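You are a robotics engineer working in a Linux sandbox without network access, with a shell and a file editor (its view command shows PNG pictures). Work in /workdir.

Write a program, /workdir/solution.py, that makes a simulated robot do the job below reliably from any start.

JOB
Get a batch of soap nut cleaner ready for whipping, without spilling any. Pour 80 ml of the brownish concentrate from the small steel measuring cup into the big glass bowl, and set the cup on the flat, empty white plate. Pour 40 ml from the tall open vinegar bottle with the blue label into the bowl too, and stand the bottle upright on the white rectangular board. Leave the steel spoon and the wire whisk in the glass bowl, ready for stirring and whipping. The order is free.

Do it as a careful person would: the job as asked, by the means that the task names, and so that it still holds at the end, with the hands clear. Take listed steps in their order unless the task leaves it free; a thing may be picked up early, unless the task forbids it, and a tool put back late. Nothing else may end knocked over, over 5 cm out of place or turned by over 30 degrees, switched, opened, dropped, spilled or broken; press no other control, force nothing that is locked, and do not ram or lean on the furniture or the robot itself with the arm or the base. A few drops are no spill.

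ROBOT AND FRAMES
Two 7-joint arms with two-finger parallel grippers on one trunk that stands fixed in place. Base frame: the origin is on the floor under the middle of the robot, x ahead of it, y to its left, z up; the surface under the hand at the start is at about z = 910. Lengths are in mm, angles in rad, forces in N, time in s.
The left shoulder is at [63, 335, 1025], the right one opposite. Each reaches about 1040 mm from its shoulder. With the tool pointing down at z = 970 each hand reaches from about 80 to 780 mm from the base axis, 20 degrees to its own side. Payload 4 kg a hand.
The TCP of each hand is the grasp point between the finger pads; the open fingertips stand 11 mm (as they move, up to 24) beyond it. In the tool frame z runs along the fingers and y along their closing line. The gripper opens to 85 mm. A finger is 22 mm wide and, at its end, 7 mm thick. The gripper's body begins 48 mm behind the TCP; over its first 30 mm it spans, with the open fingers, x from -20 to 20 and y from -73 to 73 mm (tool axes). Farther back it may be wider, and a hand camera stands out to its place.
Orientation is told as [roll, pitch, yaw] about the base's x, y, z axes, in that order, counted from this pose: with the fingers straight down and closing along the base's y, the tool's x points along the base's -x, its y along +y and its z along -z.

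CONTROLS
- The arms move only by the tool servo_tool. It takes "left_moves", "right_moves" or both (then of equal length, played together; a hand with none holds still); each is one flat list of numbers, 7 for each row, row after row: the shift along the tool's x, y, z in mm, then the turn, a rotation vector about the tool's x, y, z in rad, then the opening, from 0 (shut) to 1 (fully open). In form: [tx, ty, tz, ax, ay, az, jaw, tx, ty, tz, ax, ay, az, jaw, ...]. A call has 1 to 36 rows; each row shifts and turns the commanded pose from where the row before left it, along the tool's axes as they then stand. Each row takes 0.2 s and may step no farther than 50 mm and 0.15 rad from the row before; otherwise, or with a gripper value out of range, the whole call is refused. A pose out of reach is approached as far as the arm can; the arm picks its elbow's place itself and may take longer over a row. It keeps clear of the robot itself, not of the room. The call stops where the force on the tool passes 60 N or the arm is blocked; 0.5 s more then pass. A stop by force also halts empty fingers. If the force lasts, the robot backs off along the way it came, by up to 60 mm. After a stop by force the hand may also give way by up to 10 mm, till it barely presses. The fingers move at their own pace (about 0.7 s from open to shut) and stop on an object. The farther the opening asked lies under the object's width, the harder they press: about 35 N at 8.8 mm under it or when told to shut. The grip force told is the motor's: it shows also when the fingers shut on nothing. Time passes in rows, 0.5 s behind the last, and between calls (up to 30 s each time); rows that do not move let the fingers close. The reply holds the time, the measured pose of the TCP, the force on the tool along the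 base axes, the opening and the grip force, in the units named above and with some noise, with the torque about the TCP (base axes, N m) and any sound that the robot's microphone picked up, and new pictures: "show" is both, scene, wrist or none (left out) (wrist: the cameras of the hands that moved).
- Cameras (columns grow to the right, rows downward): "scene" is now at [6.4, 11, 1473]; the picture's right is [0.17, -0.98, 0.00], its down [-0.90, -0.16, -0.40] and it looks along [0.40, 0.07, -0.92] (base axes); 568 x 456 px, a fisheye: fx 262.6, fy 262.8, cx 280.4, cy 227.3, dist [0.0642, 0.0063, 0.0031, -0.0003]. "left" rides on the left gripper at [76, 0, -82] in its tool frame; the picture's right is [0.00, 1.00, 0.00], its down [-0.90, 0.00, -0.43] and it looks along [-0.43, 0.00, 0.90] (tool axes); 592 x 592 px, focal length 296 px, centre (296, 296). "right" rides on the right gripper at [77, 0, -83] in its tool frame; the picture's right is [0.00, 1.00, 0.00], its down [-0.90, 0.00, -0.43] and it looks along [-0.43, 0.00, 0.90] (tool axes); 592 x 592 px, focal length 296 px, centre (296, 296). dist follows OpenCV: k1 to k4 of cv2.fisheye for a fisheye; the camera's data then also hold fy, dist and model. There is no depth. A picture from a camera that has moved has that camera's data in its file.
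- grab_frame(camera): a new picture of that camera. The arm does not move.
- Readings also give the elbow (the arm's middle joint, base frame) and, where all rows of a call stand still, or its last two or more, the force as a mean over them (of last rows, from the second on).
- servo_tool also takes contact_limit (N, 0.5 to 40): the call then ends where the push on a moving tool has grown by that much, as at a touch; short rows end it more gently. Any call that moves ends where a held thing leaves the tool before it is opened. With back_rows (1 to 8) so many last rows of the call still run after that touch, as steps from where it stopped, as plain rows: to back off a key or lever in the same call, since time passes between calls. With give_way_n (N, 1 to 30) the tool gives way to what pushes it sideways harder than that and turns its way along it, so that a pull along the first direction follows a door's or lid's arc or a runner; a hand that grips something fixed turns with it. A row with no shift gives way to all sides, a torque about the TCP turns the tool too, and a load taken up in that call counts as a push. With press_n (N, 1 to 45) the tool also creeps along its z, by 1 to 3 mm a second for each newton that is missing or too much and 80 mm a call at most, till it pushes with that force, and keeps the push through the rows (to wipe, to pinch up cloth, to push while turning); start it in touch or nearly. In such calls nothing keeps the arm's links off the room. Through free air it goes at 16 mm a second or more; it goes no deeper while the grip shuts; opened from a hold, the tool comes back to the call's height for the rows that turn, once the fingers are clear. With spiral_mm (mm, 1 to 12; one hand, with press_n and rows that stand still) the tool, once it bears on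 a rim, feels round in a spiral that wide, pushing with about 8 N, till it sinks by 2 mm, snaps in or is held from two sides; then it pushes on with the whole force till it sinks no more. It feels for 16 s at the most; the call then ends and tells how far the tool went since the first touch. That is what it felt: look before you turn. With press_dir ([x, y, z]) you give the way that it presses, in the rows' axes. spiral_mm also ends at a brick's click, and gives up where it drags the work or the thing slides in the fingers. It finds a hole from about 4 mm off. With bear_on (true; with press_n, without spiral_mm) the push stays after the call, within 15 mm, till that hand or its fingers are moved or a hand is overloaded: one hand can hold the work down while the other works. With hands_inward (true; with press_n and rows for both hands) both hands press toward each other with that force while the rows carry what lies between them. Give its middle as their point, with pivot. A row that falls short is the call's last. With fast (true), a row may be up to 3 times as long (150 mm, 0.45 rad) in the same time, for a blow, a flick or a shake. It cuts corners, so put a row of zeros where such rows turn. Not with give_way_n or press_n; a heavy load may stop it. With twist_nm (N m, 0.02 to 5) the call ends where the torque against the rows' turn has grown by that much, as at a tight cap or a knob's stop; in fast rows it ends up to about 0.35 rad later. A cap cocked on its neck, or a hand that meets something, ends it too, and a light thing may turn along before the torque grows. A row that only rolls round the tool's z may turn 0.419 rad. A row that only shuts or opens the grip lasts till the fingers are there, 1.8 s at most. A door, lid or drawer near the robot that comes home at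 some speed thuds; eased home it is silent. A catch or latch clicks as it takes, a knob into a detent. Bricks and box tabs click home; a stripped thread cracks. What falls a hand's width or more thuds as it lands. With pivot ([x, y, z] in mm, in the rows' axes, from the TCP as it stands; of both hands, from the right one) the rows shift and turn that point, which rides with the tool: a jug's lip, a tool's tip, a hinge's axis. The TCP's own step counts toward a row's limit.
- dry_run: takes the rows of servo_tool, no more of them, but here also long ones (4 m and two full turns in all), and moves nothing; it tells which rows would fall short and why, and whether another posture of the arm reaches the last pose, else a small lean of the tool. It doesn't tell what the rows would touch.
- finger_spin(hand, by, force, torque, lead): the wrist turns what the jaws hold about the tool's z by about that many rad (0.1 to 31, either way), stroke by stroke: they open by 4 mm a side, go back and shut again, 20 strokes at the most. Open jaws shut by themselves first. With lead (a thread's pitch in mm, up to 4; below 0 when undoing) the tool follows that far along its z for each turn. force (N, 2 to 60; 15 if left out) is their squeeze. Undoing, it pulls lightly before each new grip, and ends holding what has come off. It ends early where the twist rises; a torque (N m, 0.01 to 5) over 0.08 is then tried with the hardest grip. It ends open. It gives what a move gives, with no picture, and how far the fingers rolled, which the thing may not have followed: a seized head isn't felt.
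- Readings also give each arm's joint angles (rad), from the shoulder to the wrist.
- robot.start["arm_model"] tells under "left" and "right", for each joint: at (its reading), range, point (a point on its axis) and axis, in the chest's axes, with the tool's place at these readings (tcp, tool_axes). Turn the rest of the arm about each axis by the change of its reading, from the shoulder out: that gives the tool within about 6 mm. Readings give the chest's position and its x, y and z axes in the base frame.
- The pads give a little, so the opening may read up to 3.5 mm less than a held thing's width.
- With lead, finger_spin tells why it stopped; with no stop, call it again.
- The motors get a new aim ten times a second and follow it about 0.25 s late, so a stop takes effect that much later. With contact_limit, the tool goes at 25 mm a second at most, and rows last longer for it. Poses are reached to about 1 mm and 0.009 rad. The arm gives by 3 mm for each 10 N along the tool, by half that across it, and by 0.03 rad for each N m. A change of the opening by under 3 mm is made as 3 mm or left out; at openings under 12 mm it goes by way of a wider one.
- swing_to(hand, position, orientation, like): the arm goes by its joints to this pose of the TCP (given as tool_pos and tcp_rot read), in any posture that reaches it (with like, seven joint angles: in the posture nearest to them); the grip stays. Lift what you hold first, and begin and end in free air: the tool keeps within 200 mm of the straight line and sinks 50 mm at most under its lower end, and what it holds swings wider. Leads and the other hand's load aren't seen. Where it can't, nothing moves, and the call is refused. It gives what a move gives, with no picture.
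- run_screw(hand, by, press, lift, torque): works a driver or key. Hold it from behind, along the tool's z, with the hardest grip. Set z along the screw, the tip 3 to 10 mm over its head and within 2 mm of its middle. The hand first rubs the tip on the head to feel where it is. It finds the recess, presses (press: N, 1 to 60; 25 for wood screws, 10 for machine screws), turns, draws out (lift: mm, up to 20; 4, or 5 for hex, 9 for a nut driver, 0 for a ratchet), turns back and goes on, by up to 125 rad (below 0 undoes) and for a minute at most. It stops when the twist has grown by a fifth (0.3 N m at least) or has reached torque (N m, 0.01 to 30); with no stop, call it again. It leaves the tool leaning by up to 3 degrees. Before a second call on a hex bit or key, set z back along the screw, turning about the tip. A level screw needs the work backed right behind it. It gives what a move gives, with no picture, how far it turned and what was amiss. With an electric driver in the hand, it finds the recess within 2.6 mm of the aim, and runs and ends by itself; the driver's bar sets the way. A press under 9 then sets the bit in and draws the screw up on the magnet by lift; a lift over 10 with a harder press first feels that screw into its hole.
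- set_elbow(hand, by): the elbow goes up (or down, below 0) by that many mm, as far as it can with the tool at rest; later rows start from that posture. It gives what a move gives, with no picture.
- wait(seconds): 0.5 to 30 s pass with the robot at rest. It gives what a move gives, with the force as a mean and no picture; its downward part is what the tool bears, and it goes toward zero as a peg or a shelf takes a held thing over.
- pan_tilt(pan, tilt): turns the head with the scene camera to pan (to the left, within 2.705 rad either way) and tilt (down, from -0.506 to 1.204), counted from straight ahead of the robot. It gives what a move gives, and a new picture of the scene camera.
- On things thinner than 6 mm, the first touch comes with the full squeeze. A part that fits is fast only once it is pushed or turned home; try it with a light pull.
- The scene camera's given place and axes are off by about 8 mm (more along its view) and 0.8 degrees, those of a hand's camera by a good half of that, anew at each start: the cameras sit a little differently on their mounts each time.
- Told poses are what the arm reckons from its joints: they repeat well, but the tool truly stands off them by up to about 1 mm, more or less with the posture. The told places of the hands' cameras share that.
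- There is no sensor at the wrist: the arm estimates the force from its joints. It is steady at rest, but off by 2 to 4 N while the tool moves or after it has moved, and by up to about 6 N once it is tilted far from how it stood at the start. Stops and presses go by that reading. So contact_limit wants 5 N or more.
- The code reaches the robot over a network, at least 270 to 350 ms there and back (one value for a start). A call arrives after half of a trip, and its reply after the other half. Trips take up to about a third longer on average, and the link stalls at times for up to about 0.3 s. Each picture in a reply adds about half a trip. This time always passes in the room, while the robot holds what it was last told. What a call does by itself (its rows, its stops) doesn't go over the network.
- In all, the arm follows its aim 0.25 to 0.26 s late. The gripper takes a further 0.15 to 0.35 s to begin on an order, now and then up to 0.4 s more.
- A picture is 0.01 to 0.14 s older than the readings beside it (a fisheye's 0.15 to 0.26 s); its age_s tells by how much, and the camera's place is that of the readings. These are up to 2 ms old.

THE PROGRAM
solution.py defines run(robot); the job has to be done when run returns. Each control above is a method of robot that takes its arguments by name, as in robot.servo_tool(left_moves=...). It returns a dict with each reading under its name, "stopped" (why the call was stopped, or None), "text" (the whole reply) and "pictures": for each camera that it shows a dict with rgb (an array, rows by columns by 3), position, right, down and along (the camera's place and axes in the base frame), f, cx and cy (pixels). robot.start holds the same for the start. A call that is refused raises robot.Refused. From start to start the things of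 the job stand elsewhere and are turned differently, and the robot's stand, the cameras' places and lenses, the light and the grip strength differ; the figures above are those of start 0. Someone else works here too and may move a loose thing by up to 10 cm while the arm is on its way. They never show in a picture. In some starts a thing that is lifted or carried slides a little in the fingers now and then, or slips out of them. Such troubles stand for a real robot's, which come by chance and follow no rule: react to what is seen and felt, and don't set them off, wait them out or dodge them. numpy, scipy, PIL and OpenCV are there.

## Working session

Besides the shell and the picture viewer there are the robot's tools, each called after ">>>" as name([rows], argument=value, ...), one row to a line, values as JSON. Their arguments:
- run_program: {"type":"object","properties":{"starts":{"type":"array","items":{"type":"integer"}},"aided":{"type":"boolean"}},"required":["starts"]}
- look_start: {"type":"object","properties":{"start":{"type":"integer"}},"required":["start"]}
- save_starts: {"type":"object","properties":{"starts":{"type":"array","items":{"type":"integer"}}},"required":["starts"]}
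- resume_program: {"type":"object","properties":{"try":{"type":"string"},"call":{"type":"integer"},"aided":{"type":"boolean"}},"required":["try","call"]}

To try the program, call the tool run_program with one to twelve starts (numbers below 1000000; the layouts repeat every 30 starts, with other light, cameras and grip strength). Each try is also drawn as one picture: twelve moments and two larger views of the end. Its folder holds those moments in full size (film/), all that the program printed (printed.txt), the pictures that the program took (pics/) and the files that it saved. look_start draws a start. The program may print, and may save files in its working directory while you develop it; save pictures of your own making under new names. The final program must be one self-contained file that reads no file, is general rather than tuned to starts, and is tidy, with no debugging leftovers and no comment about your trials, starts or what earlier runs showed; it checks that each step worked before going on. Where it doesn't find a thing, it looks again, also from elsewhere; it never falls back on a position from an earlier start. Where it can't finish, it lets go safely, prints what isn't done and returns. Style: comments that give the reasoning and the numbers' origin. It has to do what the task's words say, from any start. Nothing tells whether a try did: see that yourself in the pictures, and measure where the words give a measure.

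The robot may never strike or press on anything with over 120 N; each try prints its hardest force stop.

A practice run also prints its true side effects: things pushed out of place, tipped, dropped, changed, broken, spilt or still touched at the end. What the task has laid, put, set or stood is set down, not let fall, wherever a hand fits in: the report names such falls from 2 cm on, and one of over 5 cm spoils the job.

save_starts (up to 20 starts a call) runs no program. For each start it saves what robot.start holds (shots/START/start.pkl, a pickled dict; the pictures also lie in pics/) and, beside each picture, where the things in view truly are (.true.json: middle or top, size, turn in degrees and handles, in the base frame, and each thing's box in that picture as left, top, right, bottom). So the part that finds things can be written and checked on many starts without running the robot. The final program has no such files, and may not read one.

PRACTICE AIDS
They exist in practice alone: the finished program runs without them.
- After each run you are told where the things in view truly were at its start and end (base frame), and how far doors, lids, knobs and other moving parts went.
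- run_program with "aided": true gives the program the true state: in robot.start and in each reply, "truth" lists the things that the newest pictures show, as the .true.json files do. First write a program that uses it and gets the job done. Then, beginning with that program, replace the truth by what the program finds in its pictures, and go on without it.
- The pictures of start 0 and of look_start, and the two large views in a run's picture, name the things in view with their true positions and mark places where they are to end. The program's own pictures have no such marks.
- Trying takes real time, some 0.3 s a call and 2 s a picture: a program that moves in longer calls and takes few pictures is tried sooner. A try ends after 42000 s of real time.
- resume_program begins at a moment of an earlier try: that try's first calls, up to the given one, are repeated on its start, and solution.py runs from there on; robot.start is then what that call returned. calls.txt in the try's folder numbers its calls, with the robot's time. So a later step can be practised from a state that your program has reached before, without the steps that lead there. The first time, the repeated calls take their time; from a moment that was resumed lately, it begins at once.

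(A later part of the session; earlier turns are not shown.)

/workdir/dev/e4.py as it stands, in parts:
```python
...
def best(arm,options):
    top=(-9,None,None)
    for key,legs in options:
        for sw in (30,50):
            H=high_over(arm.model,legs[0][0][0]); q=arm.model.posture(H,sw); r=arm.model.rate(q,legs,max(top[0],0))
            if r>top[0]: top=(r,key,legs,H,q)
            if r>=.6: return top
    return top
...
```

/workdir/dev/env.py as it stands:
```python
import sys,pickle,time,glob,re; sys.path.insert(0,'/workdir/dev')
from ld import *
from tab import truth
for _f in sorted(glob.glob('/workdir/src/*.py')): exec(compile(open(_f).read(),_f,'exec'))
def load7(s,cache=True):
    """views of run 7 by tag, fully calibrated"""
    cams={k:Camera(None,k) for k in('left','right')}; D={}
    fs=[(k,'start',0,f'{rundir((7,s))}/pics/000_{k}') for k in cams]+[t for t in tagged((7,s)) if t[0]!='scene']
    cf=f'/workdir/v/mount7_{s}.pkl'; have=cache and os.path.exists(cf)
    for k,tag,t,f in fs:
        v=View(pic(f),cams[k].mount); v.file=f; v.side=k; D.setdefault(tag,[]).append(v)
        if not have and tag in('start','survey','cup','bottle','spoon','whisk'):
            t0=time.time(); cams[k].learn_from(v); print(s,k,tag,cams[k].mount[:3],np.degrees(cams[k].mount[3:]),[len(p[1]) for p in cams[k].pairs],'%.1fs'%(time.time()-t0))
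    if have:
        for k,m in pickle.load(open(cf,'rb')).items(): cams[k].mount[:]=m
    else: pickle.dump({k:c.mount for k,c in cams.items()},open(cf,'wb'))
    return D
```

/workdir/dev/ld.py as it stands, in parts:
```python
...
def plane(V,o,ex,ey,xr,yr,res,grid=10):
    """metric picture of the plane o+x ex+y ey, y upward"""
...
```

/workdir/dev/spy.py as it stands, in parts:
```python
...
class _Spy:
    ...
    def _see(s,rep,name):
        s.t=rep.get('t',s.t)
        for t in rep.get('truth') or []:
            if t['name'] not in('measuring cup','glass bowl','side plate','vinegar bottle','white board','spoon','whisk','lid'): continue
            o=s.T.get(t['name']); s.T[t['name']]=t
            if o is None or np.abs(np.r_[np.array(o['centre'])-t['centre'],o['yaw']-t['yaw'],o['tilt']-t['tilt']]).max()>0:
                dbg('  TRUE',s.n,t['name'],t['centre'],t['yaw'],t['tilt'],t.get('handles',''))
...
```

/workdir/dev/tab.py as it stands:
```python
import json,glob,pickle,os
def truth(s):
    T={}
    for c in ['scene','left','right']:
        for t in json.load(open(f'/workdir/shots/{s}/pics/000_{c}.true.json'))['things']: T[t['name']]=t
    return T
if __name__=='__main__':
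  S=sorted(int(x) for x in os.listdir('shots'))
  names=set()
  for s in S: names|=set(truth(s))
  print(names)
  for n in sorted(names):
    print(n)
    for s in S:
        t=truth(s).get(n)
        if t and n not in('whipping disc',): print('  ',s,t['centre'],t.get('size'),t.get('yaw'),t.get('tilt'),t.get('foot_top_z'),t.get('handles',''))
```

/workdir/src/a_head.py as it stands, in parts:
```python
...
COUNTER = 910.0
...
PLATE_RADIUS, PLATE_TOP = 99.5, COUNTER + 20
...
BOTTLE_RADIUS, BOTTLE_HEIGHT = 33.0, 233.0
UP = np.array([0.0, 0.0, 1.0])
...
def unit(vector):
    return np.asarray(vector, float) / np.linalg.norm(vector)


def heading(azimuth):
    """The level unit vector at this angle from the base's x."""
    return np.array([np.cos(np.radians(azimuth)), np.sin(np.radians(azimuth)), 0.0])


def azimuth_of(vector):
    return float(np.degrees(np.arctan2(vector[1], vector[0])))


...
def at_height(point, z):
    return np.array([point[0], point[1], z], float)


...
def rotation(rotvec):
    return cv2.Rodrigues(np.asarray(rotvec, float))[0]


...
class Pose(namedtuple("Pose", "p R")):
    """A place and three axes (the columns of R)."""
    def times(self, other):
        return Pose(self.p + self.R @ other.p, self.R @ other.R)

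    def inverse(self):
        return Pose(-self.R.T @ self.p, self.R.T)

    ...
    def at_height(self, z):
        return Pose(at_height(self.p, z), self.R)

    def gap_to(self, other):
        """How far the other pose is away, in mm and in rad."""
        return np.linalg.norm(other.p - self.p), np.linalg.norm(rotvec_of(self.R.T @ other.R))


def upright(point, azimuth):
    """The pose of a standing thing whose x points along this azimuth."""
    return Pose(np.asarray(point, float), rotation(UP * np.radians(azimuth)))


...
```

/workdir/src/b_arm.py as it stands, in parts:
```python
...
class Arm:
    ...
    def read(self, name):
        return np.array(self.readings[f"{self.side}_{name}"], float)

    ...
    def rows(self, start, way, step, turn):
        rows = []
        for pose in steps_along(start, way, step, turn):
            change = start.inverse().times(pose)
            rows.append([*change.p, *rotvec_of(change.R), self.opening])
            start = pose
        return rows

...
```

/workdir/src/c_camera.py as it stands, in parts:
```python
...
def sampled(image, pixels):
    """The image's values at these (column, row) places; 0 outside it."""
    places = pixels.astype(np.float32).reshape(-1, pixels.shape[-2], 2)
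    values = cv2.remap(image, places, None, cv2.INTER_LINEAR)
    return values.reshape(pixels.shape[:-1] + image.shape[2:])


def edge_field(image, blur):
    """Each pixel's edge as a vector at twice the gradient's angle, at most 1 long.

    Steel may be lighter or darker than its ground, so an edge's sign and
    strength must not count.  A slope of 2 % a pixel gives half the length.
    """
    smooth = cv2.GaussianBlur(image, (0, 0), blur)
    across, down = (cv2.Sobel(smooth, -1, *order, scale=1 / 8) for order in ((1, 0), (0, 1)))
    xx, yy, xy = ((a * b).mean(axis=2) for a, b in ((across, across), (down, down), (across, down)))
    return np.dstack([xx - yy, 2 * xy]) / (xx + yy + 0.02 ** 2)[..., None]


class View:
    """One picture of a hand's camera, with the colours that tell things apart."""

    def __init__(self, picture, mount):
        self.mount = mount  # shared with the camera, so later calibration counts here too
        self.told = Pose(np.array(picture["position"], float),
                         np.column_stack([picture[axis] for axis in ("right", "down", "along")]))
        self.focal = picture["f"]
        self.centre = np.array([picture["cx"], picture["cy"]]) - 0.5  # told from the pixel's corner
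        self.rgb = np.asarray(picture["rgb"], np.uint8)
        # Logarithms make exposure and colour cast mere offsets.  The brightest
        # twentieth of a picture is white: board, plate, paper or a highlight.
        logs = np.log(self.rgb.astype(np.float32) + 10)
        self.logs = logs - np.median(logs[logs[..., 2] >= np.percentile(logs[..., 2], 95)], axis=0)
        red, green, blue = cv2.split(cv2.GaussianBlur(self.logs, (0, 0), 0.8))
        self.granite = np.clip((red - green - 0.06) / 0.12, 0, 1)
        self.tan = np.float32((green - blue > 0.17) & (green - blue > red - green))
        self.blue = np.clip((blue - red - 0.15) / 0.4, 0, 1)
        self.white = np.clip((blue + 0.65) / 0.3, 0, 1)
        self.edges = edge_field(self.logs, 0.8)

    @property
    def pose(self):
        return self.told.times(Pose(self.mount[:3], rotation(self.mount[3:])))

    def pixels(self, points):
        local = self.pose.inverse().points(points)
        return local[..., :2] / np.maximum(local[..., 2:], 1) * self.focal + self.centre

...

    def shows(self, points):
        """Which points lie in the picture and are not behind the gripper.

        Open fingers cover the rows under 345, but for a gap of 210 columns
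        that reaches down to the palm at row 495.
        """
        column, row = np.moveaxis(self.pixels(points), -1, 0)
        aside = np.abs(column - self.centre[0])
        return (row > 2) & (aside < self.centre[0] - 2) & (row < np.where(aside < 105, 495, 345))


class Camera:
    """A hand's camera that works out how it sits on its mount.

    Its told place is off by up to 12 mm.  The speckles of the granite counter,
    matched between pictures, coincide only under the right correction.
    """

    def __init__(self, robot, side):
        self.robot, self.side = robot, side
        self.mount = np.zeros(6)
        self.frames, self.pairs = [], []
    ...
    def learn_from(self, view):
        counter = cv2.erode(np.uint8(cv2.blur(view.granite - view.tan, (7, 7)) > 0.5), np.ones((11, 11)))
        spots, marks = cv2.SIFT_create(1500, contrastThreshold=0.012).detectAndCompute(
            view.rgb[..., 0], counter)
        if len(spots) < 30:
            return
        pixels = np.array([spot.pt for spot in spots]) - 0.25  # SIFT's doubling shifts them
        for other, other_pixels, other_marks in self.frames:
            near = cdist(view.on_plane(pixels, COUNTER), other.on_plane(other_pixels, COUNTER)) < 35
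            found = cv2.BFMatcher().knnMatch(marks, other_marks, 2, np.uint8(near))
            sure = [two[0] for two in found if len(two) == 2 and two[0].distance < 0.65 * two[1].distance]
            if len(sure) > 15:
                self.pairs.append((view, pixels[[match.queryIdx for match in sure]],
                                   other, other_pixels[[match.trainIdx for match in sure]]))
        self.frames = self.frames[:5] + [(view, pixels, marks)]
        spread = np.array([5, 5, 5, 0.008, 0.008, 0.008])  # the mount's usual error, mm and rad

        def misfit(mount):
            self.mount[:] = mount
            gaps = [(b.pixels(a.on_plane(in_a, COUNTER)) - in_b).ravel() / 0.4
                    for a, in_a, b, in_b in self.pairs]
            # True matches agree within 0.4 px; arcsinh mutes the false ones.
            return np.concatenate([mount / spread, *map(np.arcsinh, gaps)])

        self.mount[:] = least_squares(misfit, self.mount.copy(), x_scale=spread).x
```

View /workdir/v/a.png

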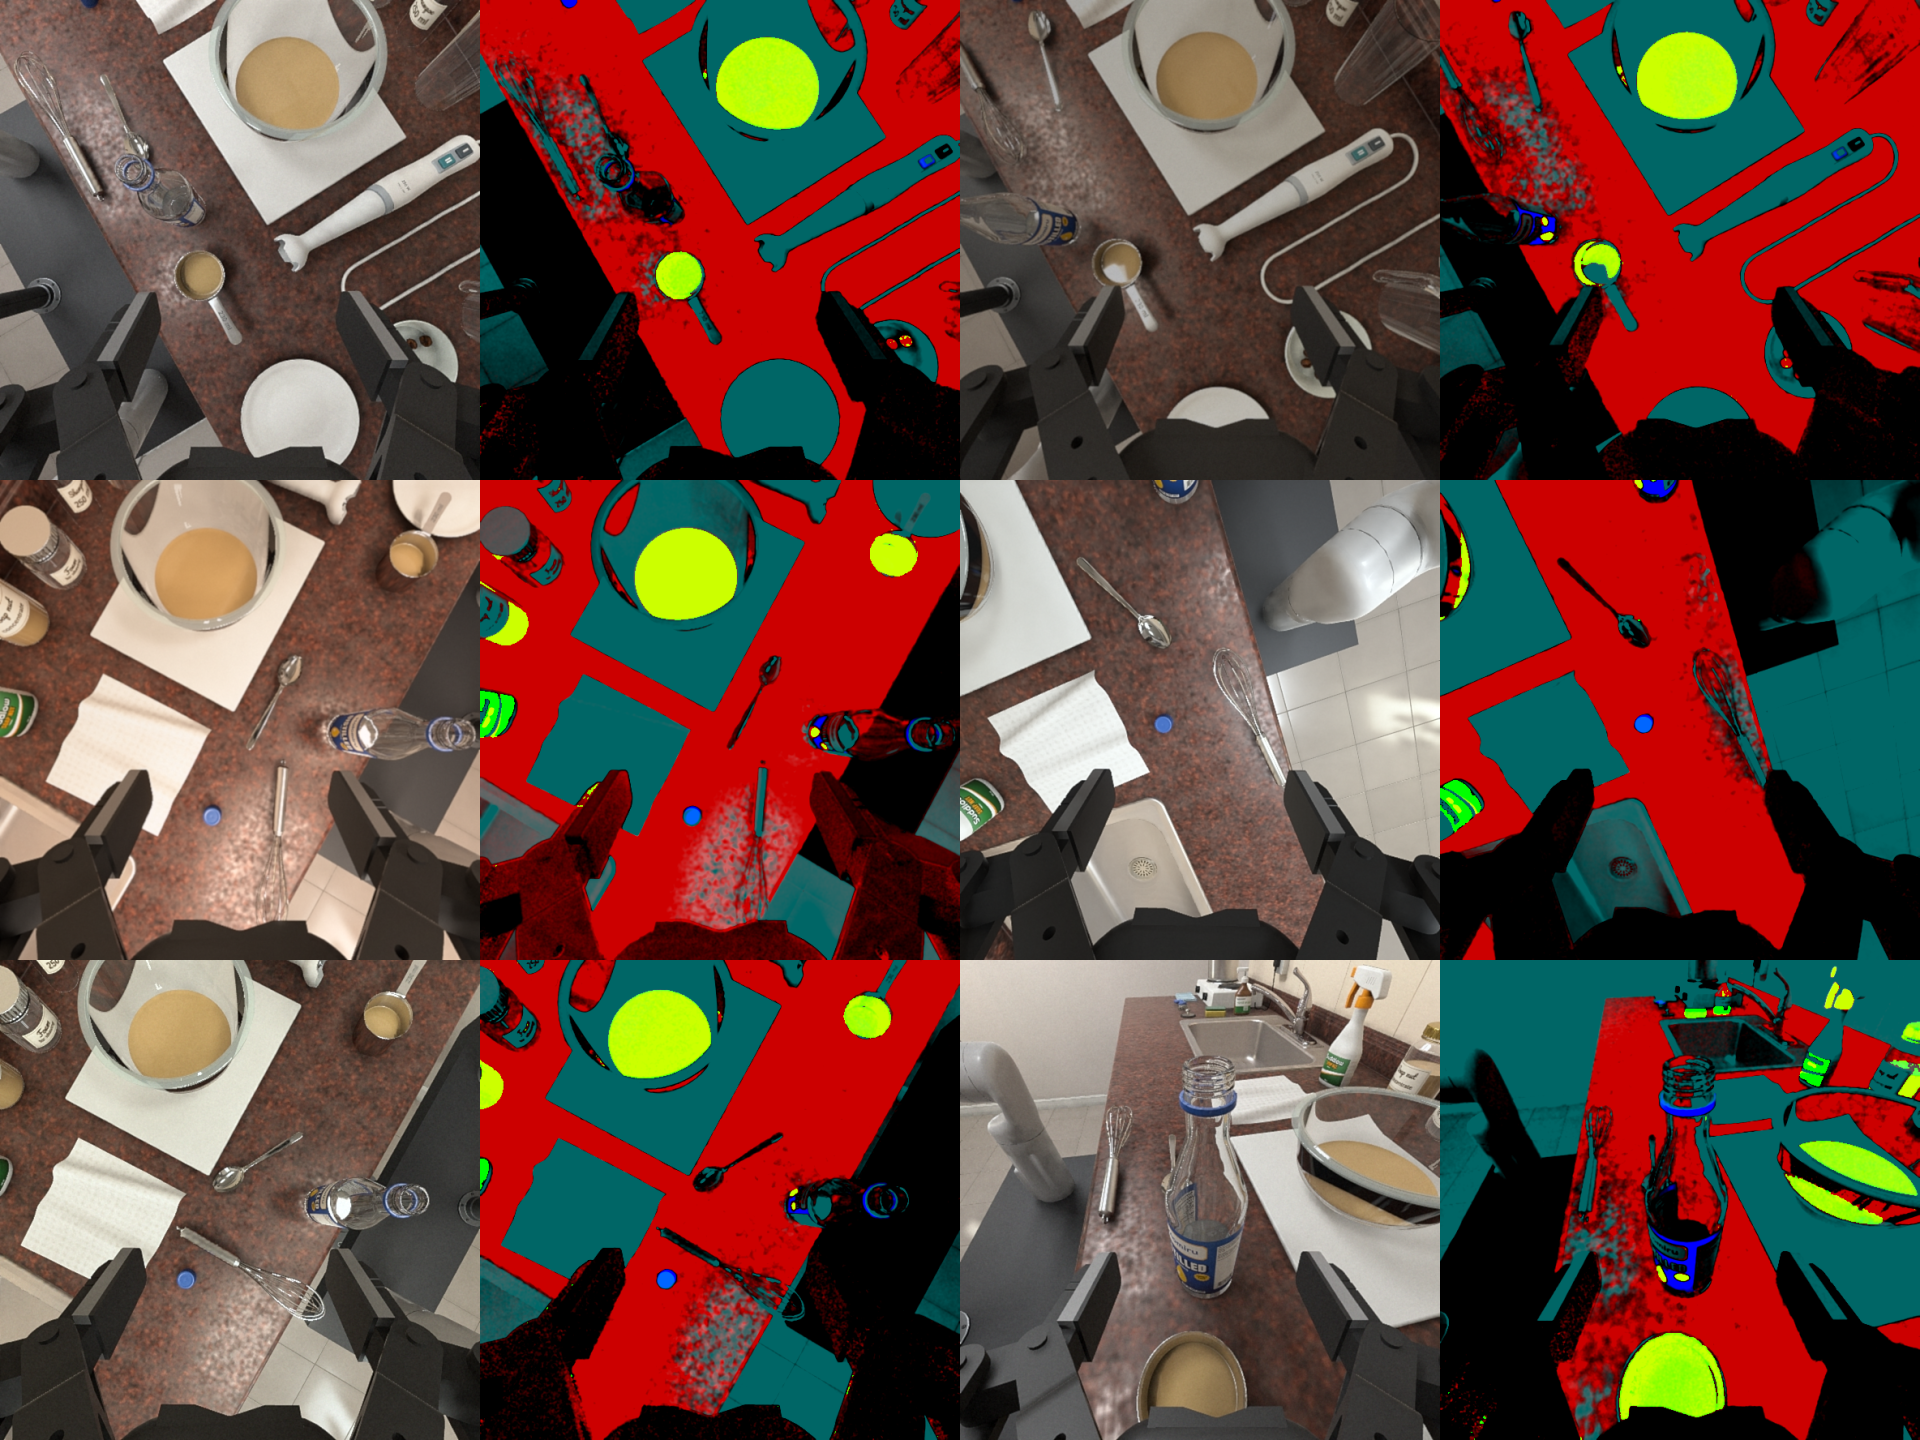

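```bash
cd /workdir; cat > dev/o1.py <<'EOF'
exec(open('dev/env.py').read())
ims=[]
def frame(s,n):
    T=truth(s)[n]; a=T['yaw']; c=at_height(T['centre'],910)
    if n=='measuring cup': a+=180; c=c+43.5*heading(a)
    return upright(c,a)
if __name__=='__main__':
  for s,tag,n,z,xr,yr in ((1,'spoon','spoon',10,(-110,110),(-30,30)),(4,'spoon','spoon',10,(-110,110),(-30,30)),(16,'spoon','spoon',10,(-110,110),(-30,30)),(1,'atspoon','spoon',10,(-110,110),(-30,30)),(3,'atspoon','spoon',10,(-110,110),(-30,30)),(16,'atspoon','spoon',10,(-110,110),(-30,30)),(8,'whisk','whisk',14,(-155,65),(-30,30)),(8,'spoon','whisk',24,(-60,160),(-35,35)),(1,'atwhisk','whisk',14,(-155,65),(-30,30)),(8,'atwhisk','whisk',14,(-155,65),(-30,30)),(1,'cup','measuring cup',51,(-150,70),(-45,45)),(4,'cup','measuring cup',51,(-150,70),(-45,45))):
    v=load7(s)[tag][0]; v.px=v.pixels; F=frame(s,n)
    ims.append(plane(v,F.p+UP*z,F.R[:,0],F.R[:,1],xr,yr,.25))
  cv2.imwrite('v/a.png',np.vstack([np.hstack([cv2.copyMakeBorder(i,0,max(j.shape[0] for j in ims[k:k+2])-i.shape[0],0,0,0) for i in ims[k:k+2]]) for k in range(0,len(ims),2)]))
EOF
python dev/o1.py
```

```text
(no output)
```

View /workdir/v/a.png

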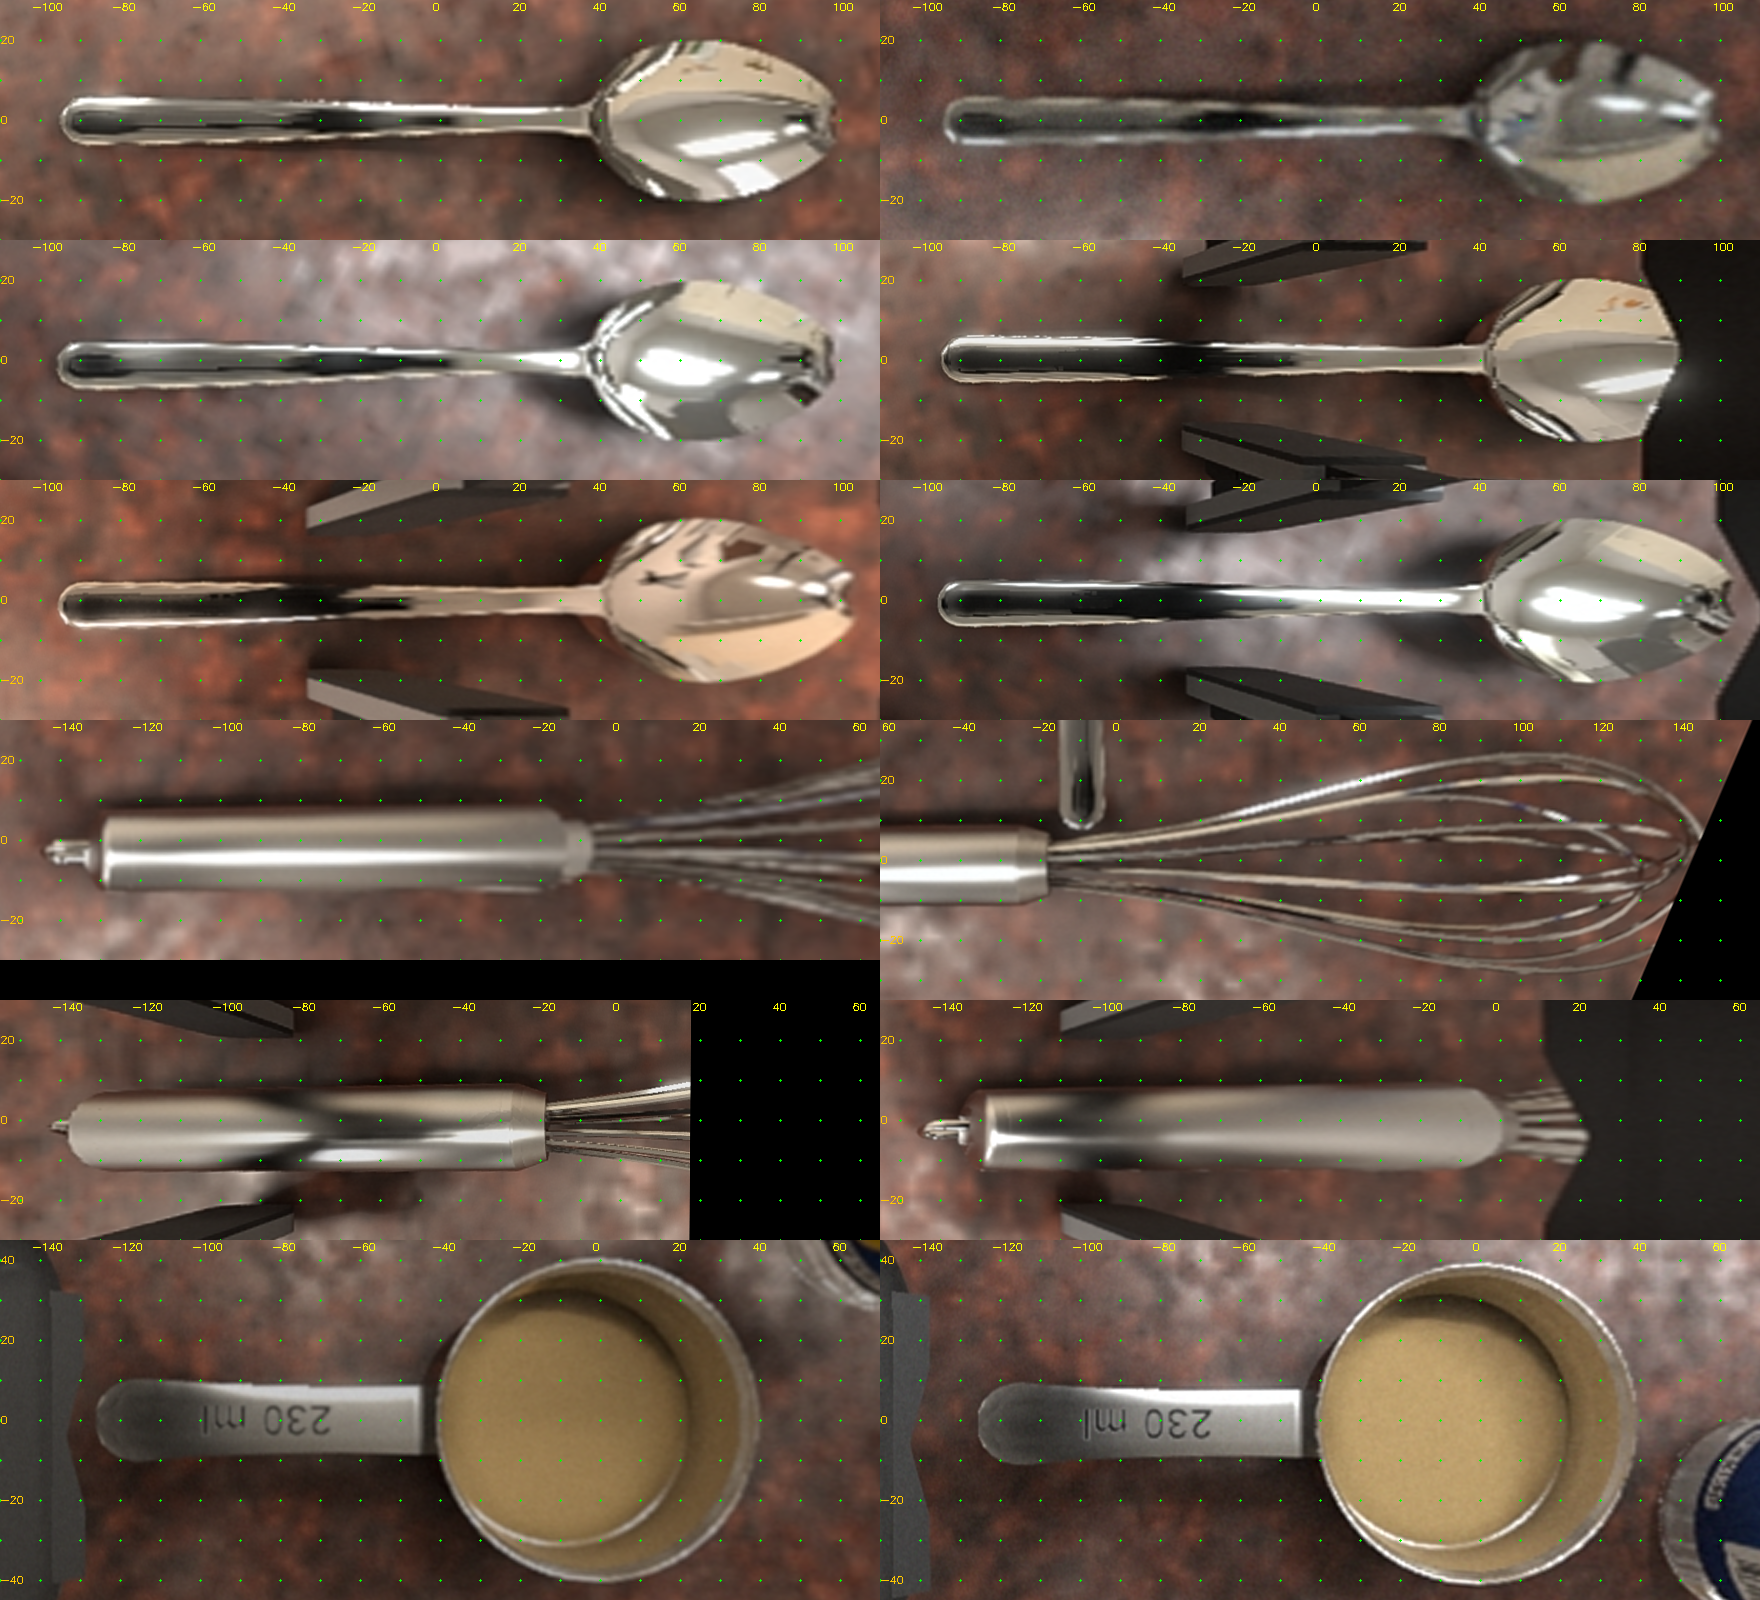

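```bash
cd /workdir; cat > dev/o2.py <<'EOF'
exec(open('dev/env.py').read())
ims=[]
for s in (1,3,4,8,11,16):
    D=load7(s); v=D['bottle'][0]; v.px=v.pixels; b=at_height(truth(s)['vinegar bottle']['centre'],910); a=azimuth_of(b-v.pose.p)
    zs=np.arange(195,230,.25); pr=sampled(v.blue,v.pixels(b-15.7*heading(a)+zs[:,None]*UP)); on=zs[pr>.6*pr.max()]; on=on[on<on[0]+8]
    print(s,on[[0,-1]],pr.max())
    ims.append(plane(v,b,heading(a-90),UP,(-45,45),(-70,260),.4))
top=np.hstack(ims)
o=[]
for s,i in ((1,3),(1,2)):
    v=load7(s)['survey'][i]; v.px=v.pixels; c=at_height(truth(s)['glass bowl']['centre'],910)
    o.append(plane(v,c,[0,-1,0],[1,0,0],(-100,845),(-450,400),1.4,50)[:,:675])
bot=np.hstack(o)
cv2.imwrite('v/a.png',np.vstack([top,bot[:,:top.shape[1]]]))
EOF
python dev/o2.py
```

```text
1 [214.75 218.  ] 1.0
3 [214.5  217.75] 1.0
4 [214.5  218.25] 1.0
8 [214.   217.75] 1.0
11 [215.25 218.75] 1.0
16 [214.75 217.5 ] 1.0
```

View /workdir/v/a.png

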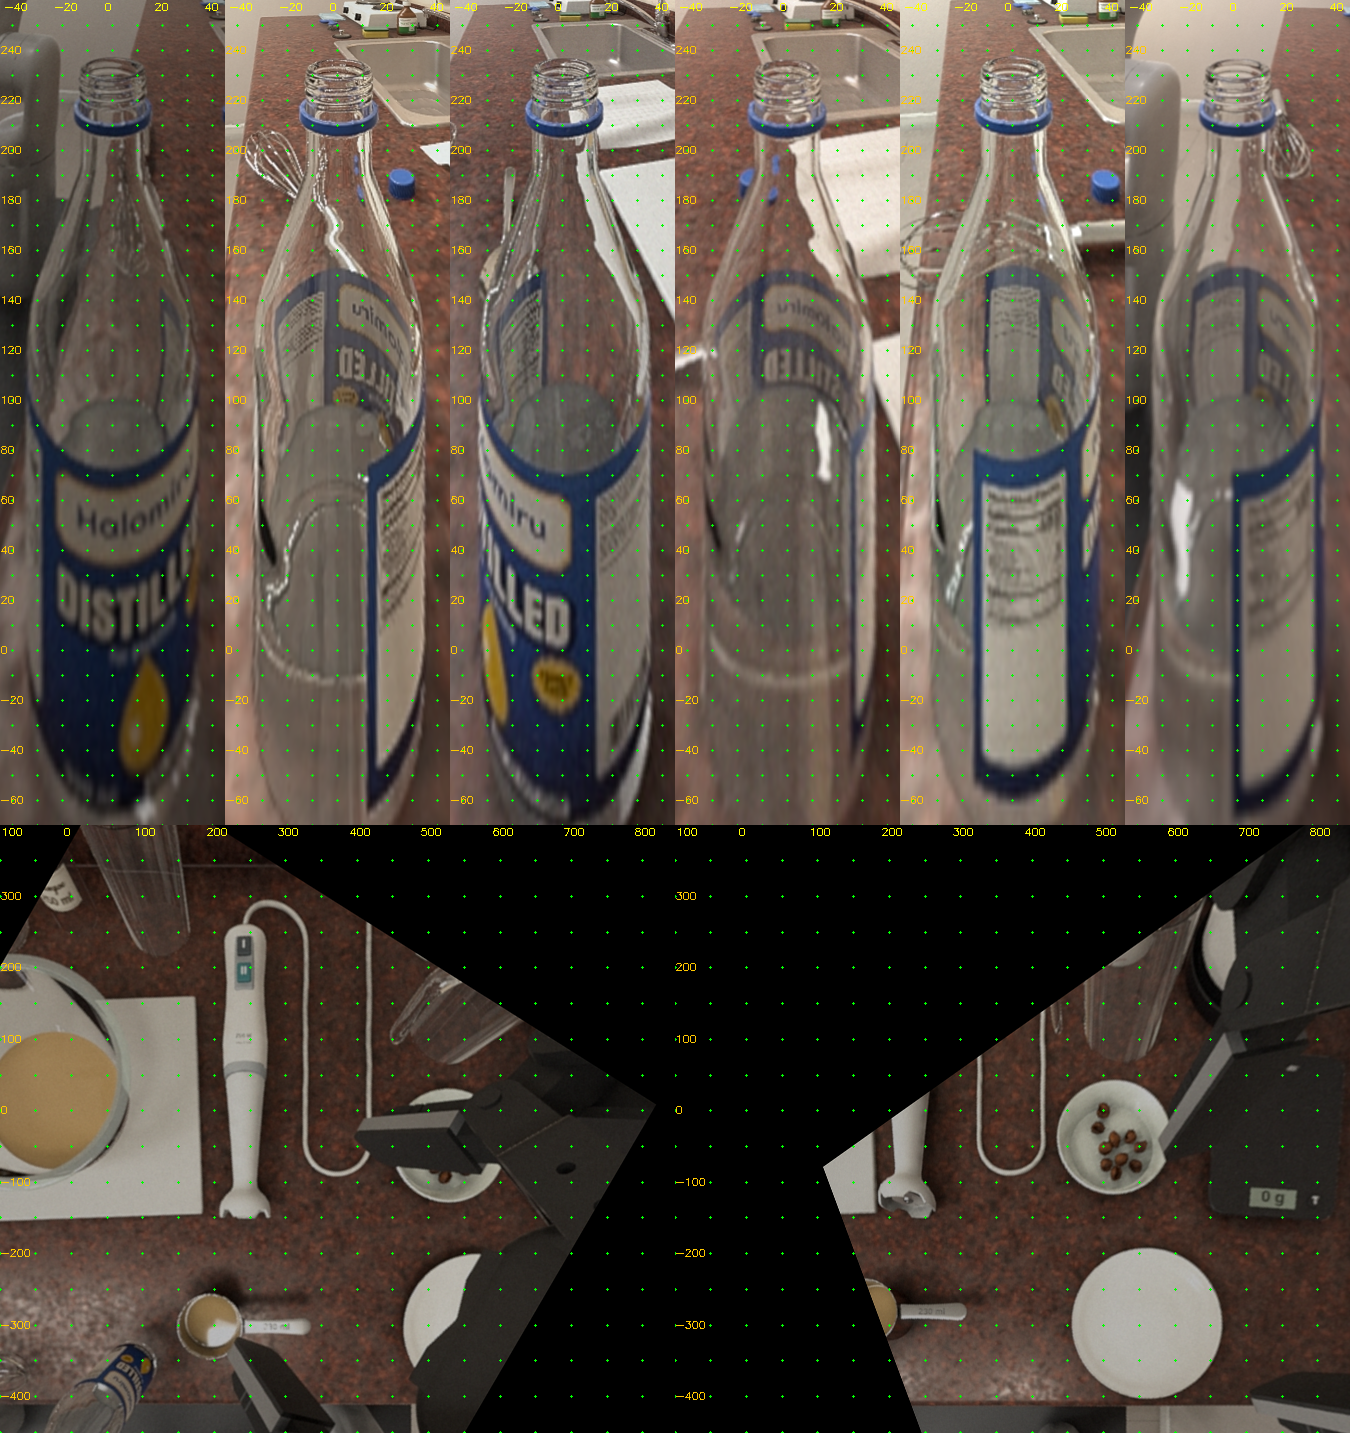

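```bash
cd /workdir; python - <<'EOF'
s=open('src/c_camera.py').read()
a=s.index('def edge_field'); b=s.index('class View')
s=s[:a]+'''def slopes_of(image, blur):
    smooth = cv2.GaussianBlur(image, (0, 0), blur)
    return [cv2.Sobel(smooth, -1, *order, scale=1 / 8) for order in ((1, 0), (0, 1))]


def edge_field(logs, granite):
    """Four numbers a pixel that tell how it would suit an outline.

    Steel may be lighter or darker than its ground, so the first two give only
    the edge's direction, as a vector at twice its angle; a slope of 2 % a pixel
    makes it half as long as a sharp edge does.  The other two point toward the
    granite and reach a length of 1 at a clean border.
    """
    across, down = slopes_of(logs, 0.8)
    xx, yy, xy = ((a * b).mean(axis=2) for a, b in ((across, across), (down, down), (across, down)))
    strength = xx + yy + 0.02 ** 2
    return np.dstack([(xx - yy) / strength, 2 * xy / strength]
                     + [4 * slope for slope in slopes_of(granite, 1.2)])


def edge_weights(normals):
    """What to multiply an edge field by for an outline with these outward normals."""
    x, y = np.moveaxis(normals / (np.linalg.norm(normals, axis=-1, keepdims=True) + 1e-9), -1, 0)
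    return np.stack([0.7 * (x * x - y * y), 1.4 * x * y, 0.3 * x, 0.3 * y], axis=-1)


'''+s[b:]
s=s.replace('''        self.granite = np.clip((red - green - 0.06) / 0.12, 0, 1)
        self.tan = np.float32((green - blue > 0.17) & (green - blue > red - green))
        self.blue = np.clip((blue - red - 0.15) / 0.4, 0, 1)
        self.white = np.clip((blue + 0.65) / 0.3, 0, 1)
        self.edges = edge_field(self.logs, 0.8)
''','''        self.tan = np.float32((green - blue > 0.17) & (green - blue > red - green) & (red > green))
        self.granite = np.clip((red - green - 0.04) / 0.16, 0, 1) * (1 - self.tan)
        self.blue = np.clip((blue - red - 0.12) / 0.4, 0, 1)
        self.edges = edge_field(self.logs, self.granite)
''').replace("view.granite - view.tan, (7, 7)) > 0.5","view.granite, (7, 7)) > 0.3")
open('src/c_camera.py','w').write(s)
EOF
cat > src/d_find.py <<'EOF'
# ---------------------------------------------------------------- finding things

class Outline:
    """A thing's border seen from above, from one half of it as (x, half width, height)."""

    def __init__(self, *strokes, turn=360):
        points, normals = [], []
        for stroke in strokes:
            for start, end in zip(np.array(stroke[:-1], float), np.array(stroke[1:], float)):
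                count = int(np.linalg.norm(end - start) / 4) + 1
                points += [start + (end - start) * (index + 0.5) / count for index in range(count)]
                normals += [unit(np.cross(UP, end - start))] * count
        self.points, self.normals = (np.vstack([half, np.array(half) * [1, -1, 1]])
                                     for half in (points, normals))
        self.turn = turn  # it looks the same after a turn by this much

    def fit(self, views, poses):
        """How well the views show it at each pose: 0 by chance, 1 at best."""
        tangents = np.cross(self.normals, UP)
        points = np.array([pose.points([self.points, self.points + tangents]) for pose in poses])
        total, count = 0, 0
        for view in views:
            here, onward = np.moveaxis(view.pixels(points), 1, 0)
            shown = view.shows(points[:, 0])
            weights = edge_weights((onward - here)[..., ::-1] * [1, -1])
            total += ((sampled(view.edges, here) * weights).sum(axis=2) * shown).sum(axis=1)
            count += shown.sum(axis=1)
        return total / np.maximum(count, 0.7 * len(self.points))  # a scrap of it proves nothing

    def guesses(self, views, middle, reach, count=6):
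        """The likeliest poses within reach of the middle, on a map with 3 mm cells."""
        half = int(np.linalg.norm(self.points[:, :2], axis=1).max() / 3) + 2
        cells = 2 * (reach // 3 + half)
        corner = np.array(middle[:2]) - 1.5 * cells
        layers = sum(view.map(corner, 3 * cells, COUNTER + self.points[:, 2].mean()) for view in views)
        layers = [cv2.resize(layer, (cells, cells), interpolation=cv2.INTER_AREA)
                  for layer in cv2.split(layers)]
        found = []
        for azimuth in range(0, self.turn, 3):
            turned = upright([0, 0, 0], azimuth)
            column, row = np.int32(np.round(turned.points(self.points)[:, :2] / 3) + half).T
            kernel = np.zeros((2 * half + 1, 2 * half + 1, 5), np.float32)
            np.add.at(kernel, (row, column), np.c_[
                edge_weights(turned.points(self.normals)[:, :2]), np.ones(len(row))])
            *parts, shown = (cv2.filter2D(layer, -1, weights)[half:-half, half:-half]
                             for layer, weights in zip(layers, cv2.split(kernel)))
            _, score, _, cell = cv2.minMaxLoc(sum(parts) / (shown + len(row)))
            place = corner + 3 * (np.array(cell) + half) + 1
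            found.append((score, upright(at_height(place, COUNTER), azimuth)))
        poses = []
        for _, pose in sorted(found, key=lambda entry: -entry[0]):
            if all(np.any(np.array(pose.gap_to(other)) > [15, 0.2]) for other in poses):
                poses.append(pose)
        return poses[:count]

    def find(self, views, middle, reach):
        """The best fit and its pose."""
        return max((climb(lambda poses: self.fit(views, poses), pose)
                    for pose in self.guesses(views, middle, reach)), key=lambda entry: entry[0])


def slid(x, y, turn):
    """A small move on the counter; the turn is in mm at 100 mm from the middle."""
    return Pose(np.array([x, y, 0.0]), rotation(UP * turn / 100))


def climb(fit, pose, moved=slid):
    """Improves the pose by ever smaller moves; gives its fit and the pose."""
    for step in (2, 2, 1, 1, 0.5, 0.25):
        poses = [pose.times(moved(*move))
                 for move in itertools.product(step * np.array([0, -1, 1, -2, 2]), repeat=3)]
        scores = fit(poses)
        pose = poses[np.argmax(scores)]
    return scores.max(), pose


def circle(radius, height, angles=np.arange(0, 360, 10)):
    return np.array([radius * heading(angle) + height * UP for angle in angles])


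HALF_ROUND = np.arange(180, -1, -5)
PLATE = Outline(circle(PLATE_RADIUS, 19, HALF_ROUND), turn=1)
BOARD = Outline([(-150, 0, 7), (-150, 180, 7), (150, 180, 7), (150, 0, 7)], turn=180)
# In the frames of these three, x runs from the handle to the working end.
CUP = Outline([(-126, 0, 51), (-123, 7, 51), (-116, 10, 51), (-95, 9.3, 51), (-45, 8.2, 51)],
              circle(39.5, 51.5, HALF_ROUND[3:]))
SPOON = Outline([(-94.5, 0, 3), (-93, 4, 3), (-88, 6, 3), (-60, 5.6, 6), (-20, 4.3, 9), (34, 3.3, 12),
                 (38, 8, 12), (45, 15, 12), (55, 18.8, 13), (62, 19.5, 13), (72, 18.3, 14),
                 (82, 14.5, 15), (90, 10, 16), (94.5, 4, 17), (94.5, 0, 17)])
WHISK = Outline([(-133, 0, 10), (-132, 10.2, 10), (-25, 10.2, 18), (-18, 8.5, 18), (-17, 4.5, 18),
                 (20, 9.5, 21), (60, 20, 24), (85, 25.5, 26), (103, 27, 27), (120, 25, 28),
                 (135, 17, 29), (144, 5, 30)])

RING_RADIUS, RING_HEIGHT = 15.7, 216.2  # what the cap left on the bottle's neck


def bottle_fit(views, feet):
    """How well the views show the bottle standing on each of these points.

    The glass hardly shows, and the label may face any way.  So its straight
    sides, its grey and blue body and the blue ring on its neck all get a vote.
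    """
    feet, votes, counts = np.asarray(feet)[:, None], np.zeros((4, 1)), np.zeros((4, 1))
    for view in views:
        toward = (view.pose.p - feet) * [1, 1, 0]
        span = np.maximum(np.linalg.norm(toward, axis=2, keepdims=True), 40)
        toward = toward / span

        def wall(radius, angles, heights):
            angles, heights = (np.reshape(values, (-1, np.shape(values)[-1], 1))
                               for values in (angles, heights))
            return feet + heights * UP + radius * (
                toward * np.cos(angles) + np.cross(UP, toward) * np.sin(angles))

        side, heights = np.repeat([1, -1], 8), np.tile(np.linspace(15, 125, 8), 2)
        sides = wall(BOTTLE_RADIUS - 0.5, np.arccos(BOTTLE_RADIUS / span[:, 0]) * side, heights)
        here = view.pixels(sides)
        weights = edge_weights((view.pixels(sides - side[:, None] * UP) - here)[..., ::-1] * [1, -1])
        body = wall(24, 2.4 * np.arange(24), np.linspace(20, 120, 24))
        ring = wall(RING_RADIUS, np.linspace(-1.6, 1.6, 21), RING_HEIGHT + np.tile([-1.5, 0, 1.5], 7))
        cues = [(sides, (sampled(view.edges, here) * weights).sum(axis=2)),
                (body, 1 - sampled(view.granite, view.pixels(body))),
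                (body, sampled(np.minimum(4 * cv2.blur(view.blue, (21, 21)), 1), view.pixels(body))),
                (ring, sampled(view.blue, view.pixels(ring)))]
        shown = [view.shows(points) for points, _ in cues]
        votes = votes + [(vote * seen).mean(axis=1) for (_, vote), seen in zip(cues, shown)]
        counts = counts + [seen.mean(axis=1) for seen in shown]
    return votes / np.maximum(counts, 1)


EOF
python - <<'EOF'
s=open('/workdir/src/c_camera.py').read()
s=s.replace('''

class Camera:''','''
    def map(self, corner, size, z):
        """The edge field of a level square at 1 mm a pixel, and where it is shown."""
        seen = self.pose.inverse()
        lens = np.array([[self.focal, 0, self.centre[0]], [0, self.focal, self.centre[1]], [0, 0, 1]])
        warp = lens @ np.c_[seen.R[:, :2], seen.points(at_height(corner, z))]
        logs, granite, clear = (
            cv2.warpPerspective(image, warp, (size, size), flags=cv2.INTER_LINEAR | cv2.WARP_INVERSE_MAP)
            for image in (self.logs, self.granite, self.clear))
        ahead = np.add.outer(warp[2, 1] * np.arange(size), warp[2, 0] * np.arange(size)) > -warp[2, 2]
        shown = cv2.erode(clear, np.ones((7, 7))) * ahead
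        return np.dstack([edge_field(logs, granite) * shown[..., None], shown])


class Camera:''')
a=s.index('    def shows(self'); b=s.index('    def map(')
s=s[:a]+'''    def shows(self, points):
        return sampled(self.clear, self.pixels(points))

'''+s[b:]
s=s.replace('''        self.edges = edge_field(self.logs, self.granite)
''','''        self.edges = edge_field(self.logs, self.granite)
        # Open fingers hide the lower corners, and the palm what is left of the last rows.
        self.clear = np.ones_like(red)
        self.clear[345:, :190] = self.clear[345:, -190:] = self.clear[495:] = 0
''')
s=s.replace('''    places = pixels.astype(np.float32).reshape(-1, pixels.shape[-2], 2)
''','''    places = np.clip(pixels, -9, 9999).astype(np.float32).reshape(-1, pixels.shape[-2], 2)
''')
open('/workdir/src/c_camera.py','w').write(s)
EOF
cat > dev/t1.py <<'EOF'
exec(open('dev/env.py').read())
def frame(s,n):
    T=truth(s)[n]; a=T['yaw']; c=at_height(T['centre'],910)
    if n=='measuring cup': a+=180; c=c+43.5*heading(a)
    if n=='white board': a+=90
    return upright(c,a)
SH={'side plate':PLATE,'white board':BOARD,'measuring cup':CUP,'spoon':SPOON,'whisk':WHISK}
def err(F,r): d=F.inverse().times(r[1]); return '%.2f (%.1f %.1f %.1f)'%(r[0],*d.p[:2],azimuth_of(d.R[:,0]))
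if __name__=='__main__':
  for s in (1,3,4,8,11,16):
    D=load7(s); V=D['start']+D['survey']
    for n,sh in SH.items():
        t=time.time(); F=frame(s,n); o=err(F,sh.find(V,[420,0],650)); t=time.time()-t
        tag={'measuring cup':'cup'}.get(n,n)
        print(s,n,o,'%.1fs'%t,'| close',*[err(F,sh.find([v],F.p,130)) for v in D.get(tag,[])+D.get('at'+tag,[])], '| each',*['%.2f'%sh.fit([v],[F])[0] for v in V])
EOF
python dev/t1.py
```

```text
1 side plate 0.94 (1.0 -0.4 -84.0) 1.6s | close | each 0.00 0.67 0.00 0.00 0.92 0.30
1 white board 0.80 (-1.2 0.3 -0.0) 5.5s | close | each 0.81 0.87 0.51 0.67 0.14 0.73
1 measuring cup 0.84 (-2.0 -0.0 -0.3) 9.4s | close 0.81 (-0.5 -1.0 -0.7) | each 0.81 0.84 0.00 0.84 0.70 0.73
1 spoon 0.70 (-0.7 0.2 -0.3) 8.1s | close 0.81 (-0.9 0.0 0.0) 0.76 (-0.6 0.3 0.0) | each 0.75 0.49 0.76 0.54 0.00 0.64
1 whisk 0.48 (-3.8 -1.8 1.3) 11.5s | close 0.55 (-2.0 -0.5 0.9) 0.42 (-5.8 -2.0 -0.0) | each 0.51 0.16 0.37 0.28 0.00 0.33
3 side plate 0.86 (1.2 -0.3 88.4) 1.4s | close | each 0.44 0.74 0.00 0.40 0.89 0.80
3 white board 0.78 (-0.8 0.2 -180.0) 5.8s | close | each 0.79 0.87 0.41 0.63 0.10 0.76
3 measuring cup 0.69 (-2.3 -1.0 -0.4) 8.5s | close 0.75 (-2.3 -1.5 -0.6) | each 0.68 0.71 0.00 0.70 0.62 0.59
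3 spoon 0.65 (-0.7 0.5 1.7) 7.0s | close 0.73 (-1.7 -0.7 0.7) 0.70 (3.6 -0.1 0.7) | each 0.66 0.54 0.67 0.61 0.00 0.54
3 whisk 0.52 (5.0 -3.4 1.0) 11.5s | close 0.50 (-3.7 -0.3 1.1) 0.40 (-0.3 0.2 1.9) | each 0.45 -0.01 0.44 0.39 0.00 0.28
4 side plate 0.93 (-1.4 -0.5 168.6) 1.6s | close | each 0.00 0.88 0.00 0.00 0.91 0.37
4 white board 0.78 (-1.4 0.5 0.1) 6.1s | close | each 0.80 0.79 0.32 0.73 0.18 0.73
4 measuring cup 0.70 (-2.2 -1.8 -0.6) 9.8s | close 0.81 (-1.2 -1.7 -0.7) | each 0.57 0.86 0.00 0.26 0.81 0.69
4 spoon 0.64 (406.8 504.1 94.7) 7.8s | close 0.75 (-0.3 -0.4 -0.0) 0.73 (-0.0 -0.2 -0.0) | each 0.74 0.59 0.75 0.58 0.00 0.39
4 whisk 0.52 (-4.7 -1.1 0.6) 10.8s | close 0.54 (-0.2 0.6 0.9) 0.40 (-132.1 -2.8 -178.7) | each 0.48 0.23 0.44 0.50 0.00 0.42
8 side plate 0.90 (0.4 -0.7 104.1) 1.4s | close | each 0.00 0.85 0.00 0.00 0.90 0.42
8 white board 0.77 (-1.9 0.0 -0.0) 6.2s | close | each 0.76 0.78 0.28 0.73 0.17 0.69
8 measuring cup 0.84 (-2.3 -1.0 -1.0) 9.4s | close 0.80 (-1.5 -0.8 -0.9) | each 0.58 0.79 0.00 0.79 0.74 0.75
8 spoon 0.71 (570.5 -611.2 -6.1) 7.9s | close 0.82 (-1.5 -0.5 0.1) 0.76 (3.0 -0.2 0.3) | each 0.74 0.32 0.73 0.63 0.00 0.18
8 whisk 0.52 (-6.5 -1.7 1.0) 11.5s | close 0.64 (-9.3 -1.6 0.9) 0.39 (5.0 -1.2 0.4) | each 0.57 0.36 0.52 0.36 0.00 0.25
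11 side plate 0.92 (0.7 1.8 28.7) 1.4s | close | each 0.00 0.81 0.00 0.00 0.90 0.48
11 white board 0.84 (-1.0 0.5 -0.0) 5.9s | close | each 0.81 0.79 0.36 0.78 0.05 0.85
11 measuring cup 0.88 (-1.7 -1.2 -0.6) 8.7s | close 0.80 (-0.3 -1.5 -0.7) | each 0.87 0.88 0.00 0.80 0.85 0.76
11 spoon 0.74 (-0.4 -0.6 -0.7) 7.0s | close 0.81 (0.1 -0.7 -0.4) 0.46 (-63.0 59.2 -4.9) | each 0.71 0.80 0.61 0.73 0.00 0.72
11 whisk 0.47 (-4.0 -1.0 1.0) 11.1s | close 0.57 (2.8 -1.0 0.6) 0.28 (-1.7 -0.6 1.4) | each 0.37 0.00 0.39 0.47 0.00 0.16
16 side plate 0.88 (1.5 -0.7 -90.3) 1.4s | close | each 0.00 0.59 0.00 0.06 0.85 0.51
16 white board 0.79 (-1.0 -0.5 179.9) 5.9s | close | each 0.83 0.84 0.51 0.65 0.13 0.72
16 measuring cup 0.84 (-2.7 -0.5 -0.6) 9.3s | close 0.79 (-1.0 -1.2 -1.0) | each 0.59 0.81 0.00 0.76 0.64 0.71
16 spoon 0.67 (-1.7 -0.5 -0.4) 7.5s | close 0.62 (-1.3 -0.6 0.4) 0.60 (3.2 -0.0 0.6) | each 0.68 0.66 0.66 0.56 0.00 0.64
16 whisk 0.49 (-66.1 -42.0 171.6) 10.8s | close 0.64 (-8.7 -0.2 0.1) 0.41 (5.5 -0.8 0.4) | each 0.43 0.00 0.38 0.11 0.00 0.01
```

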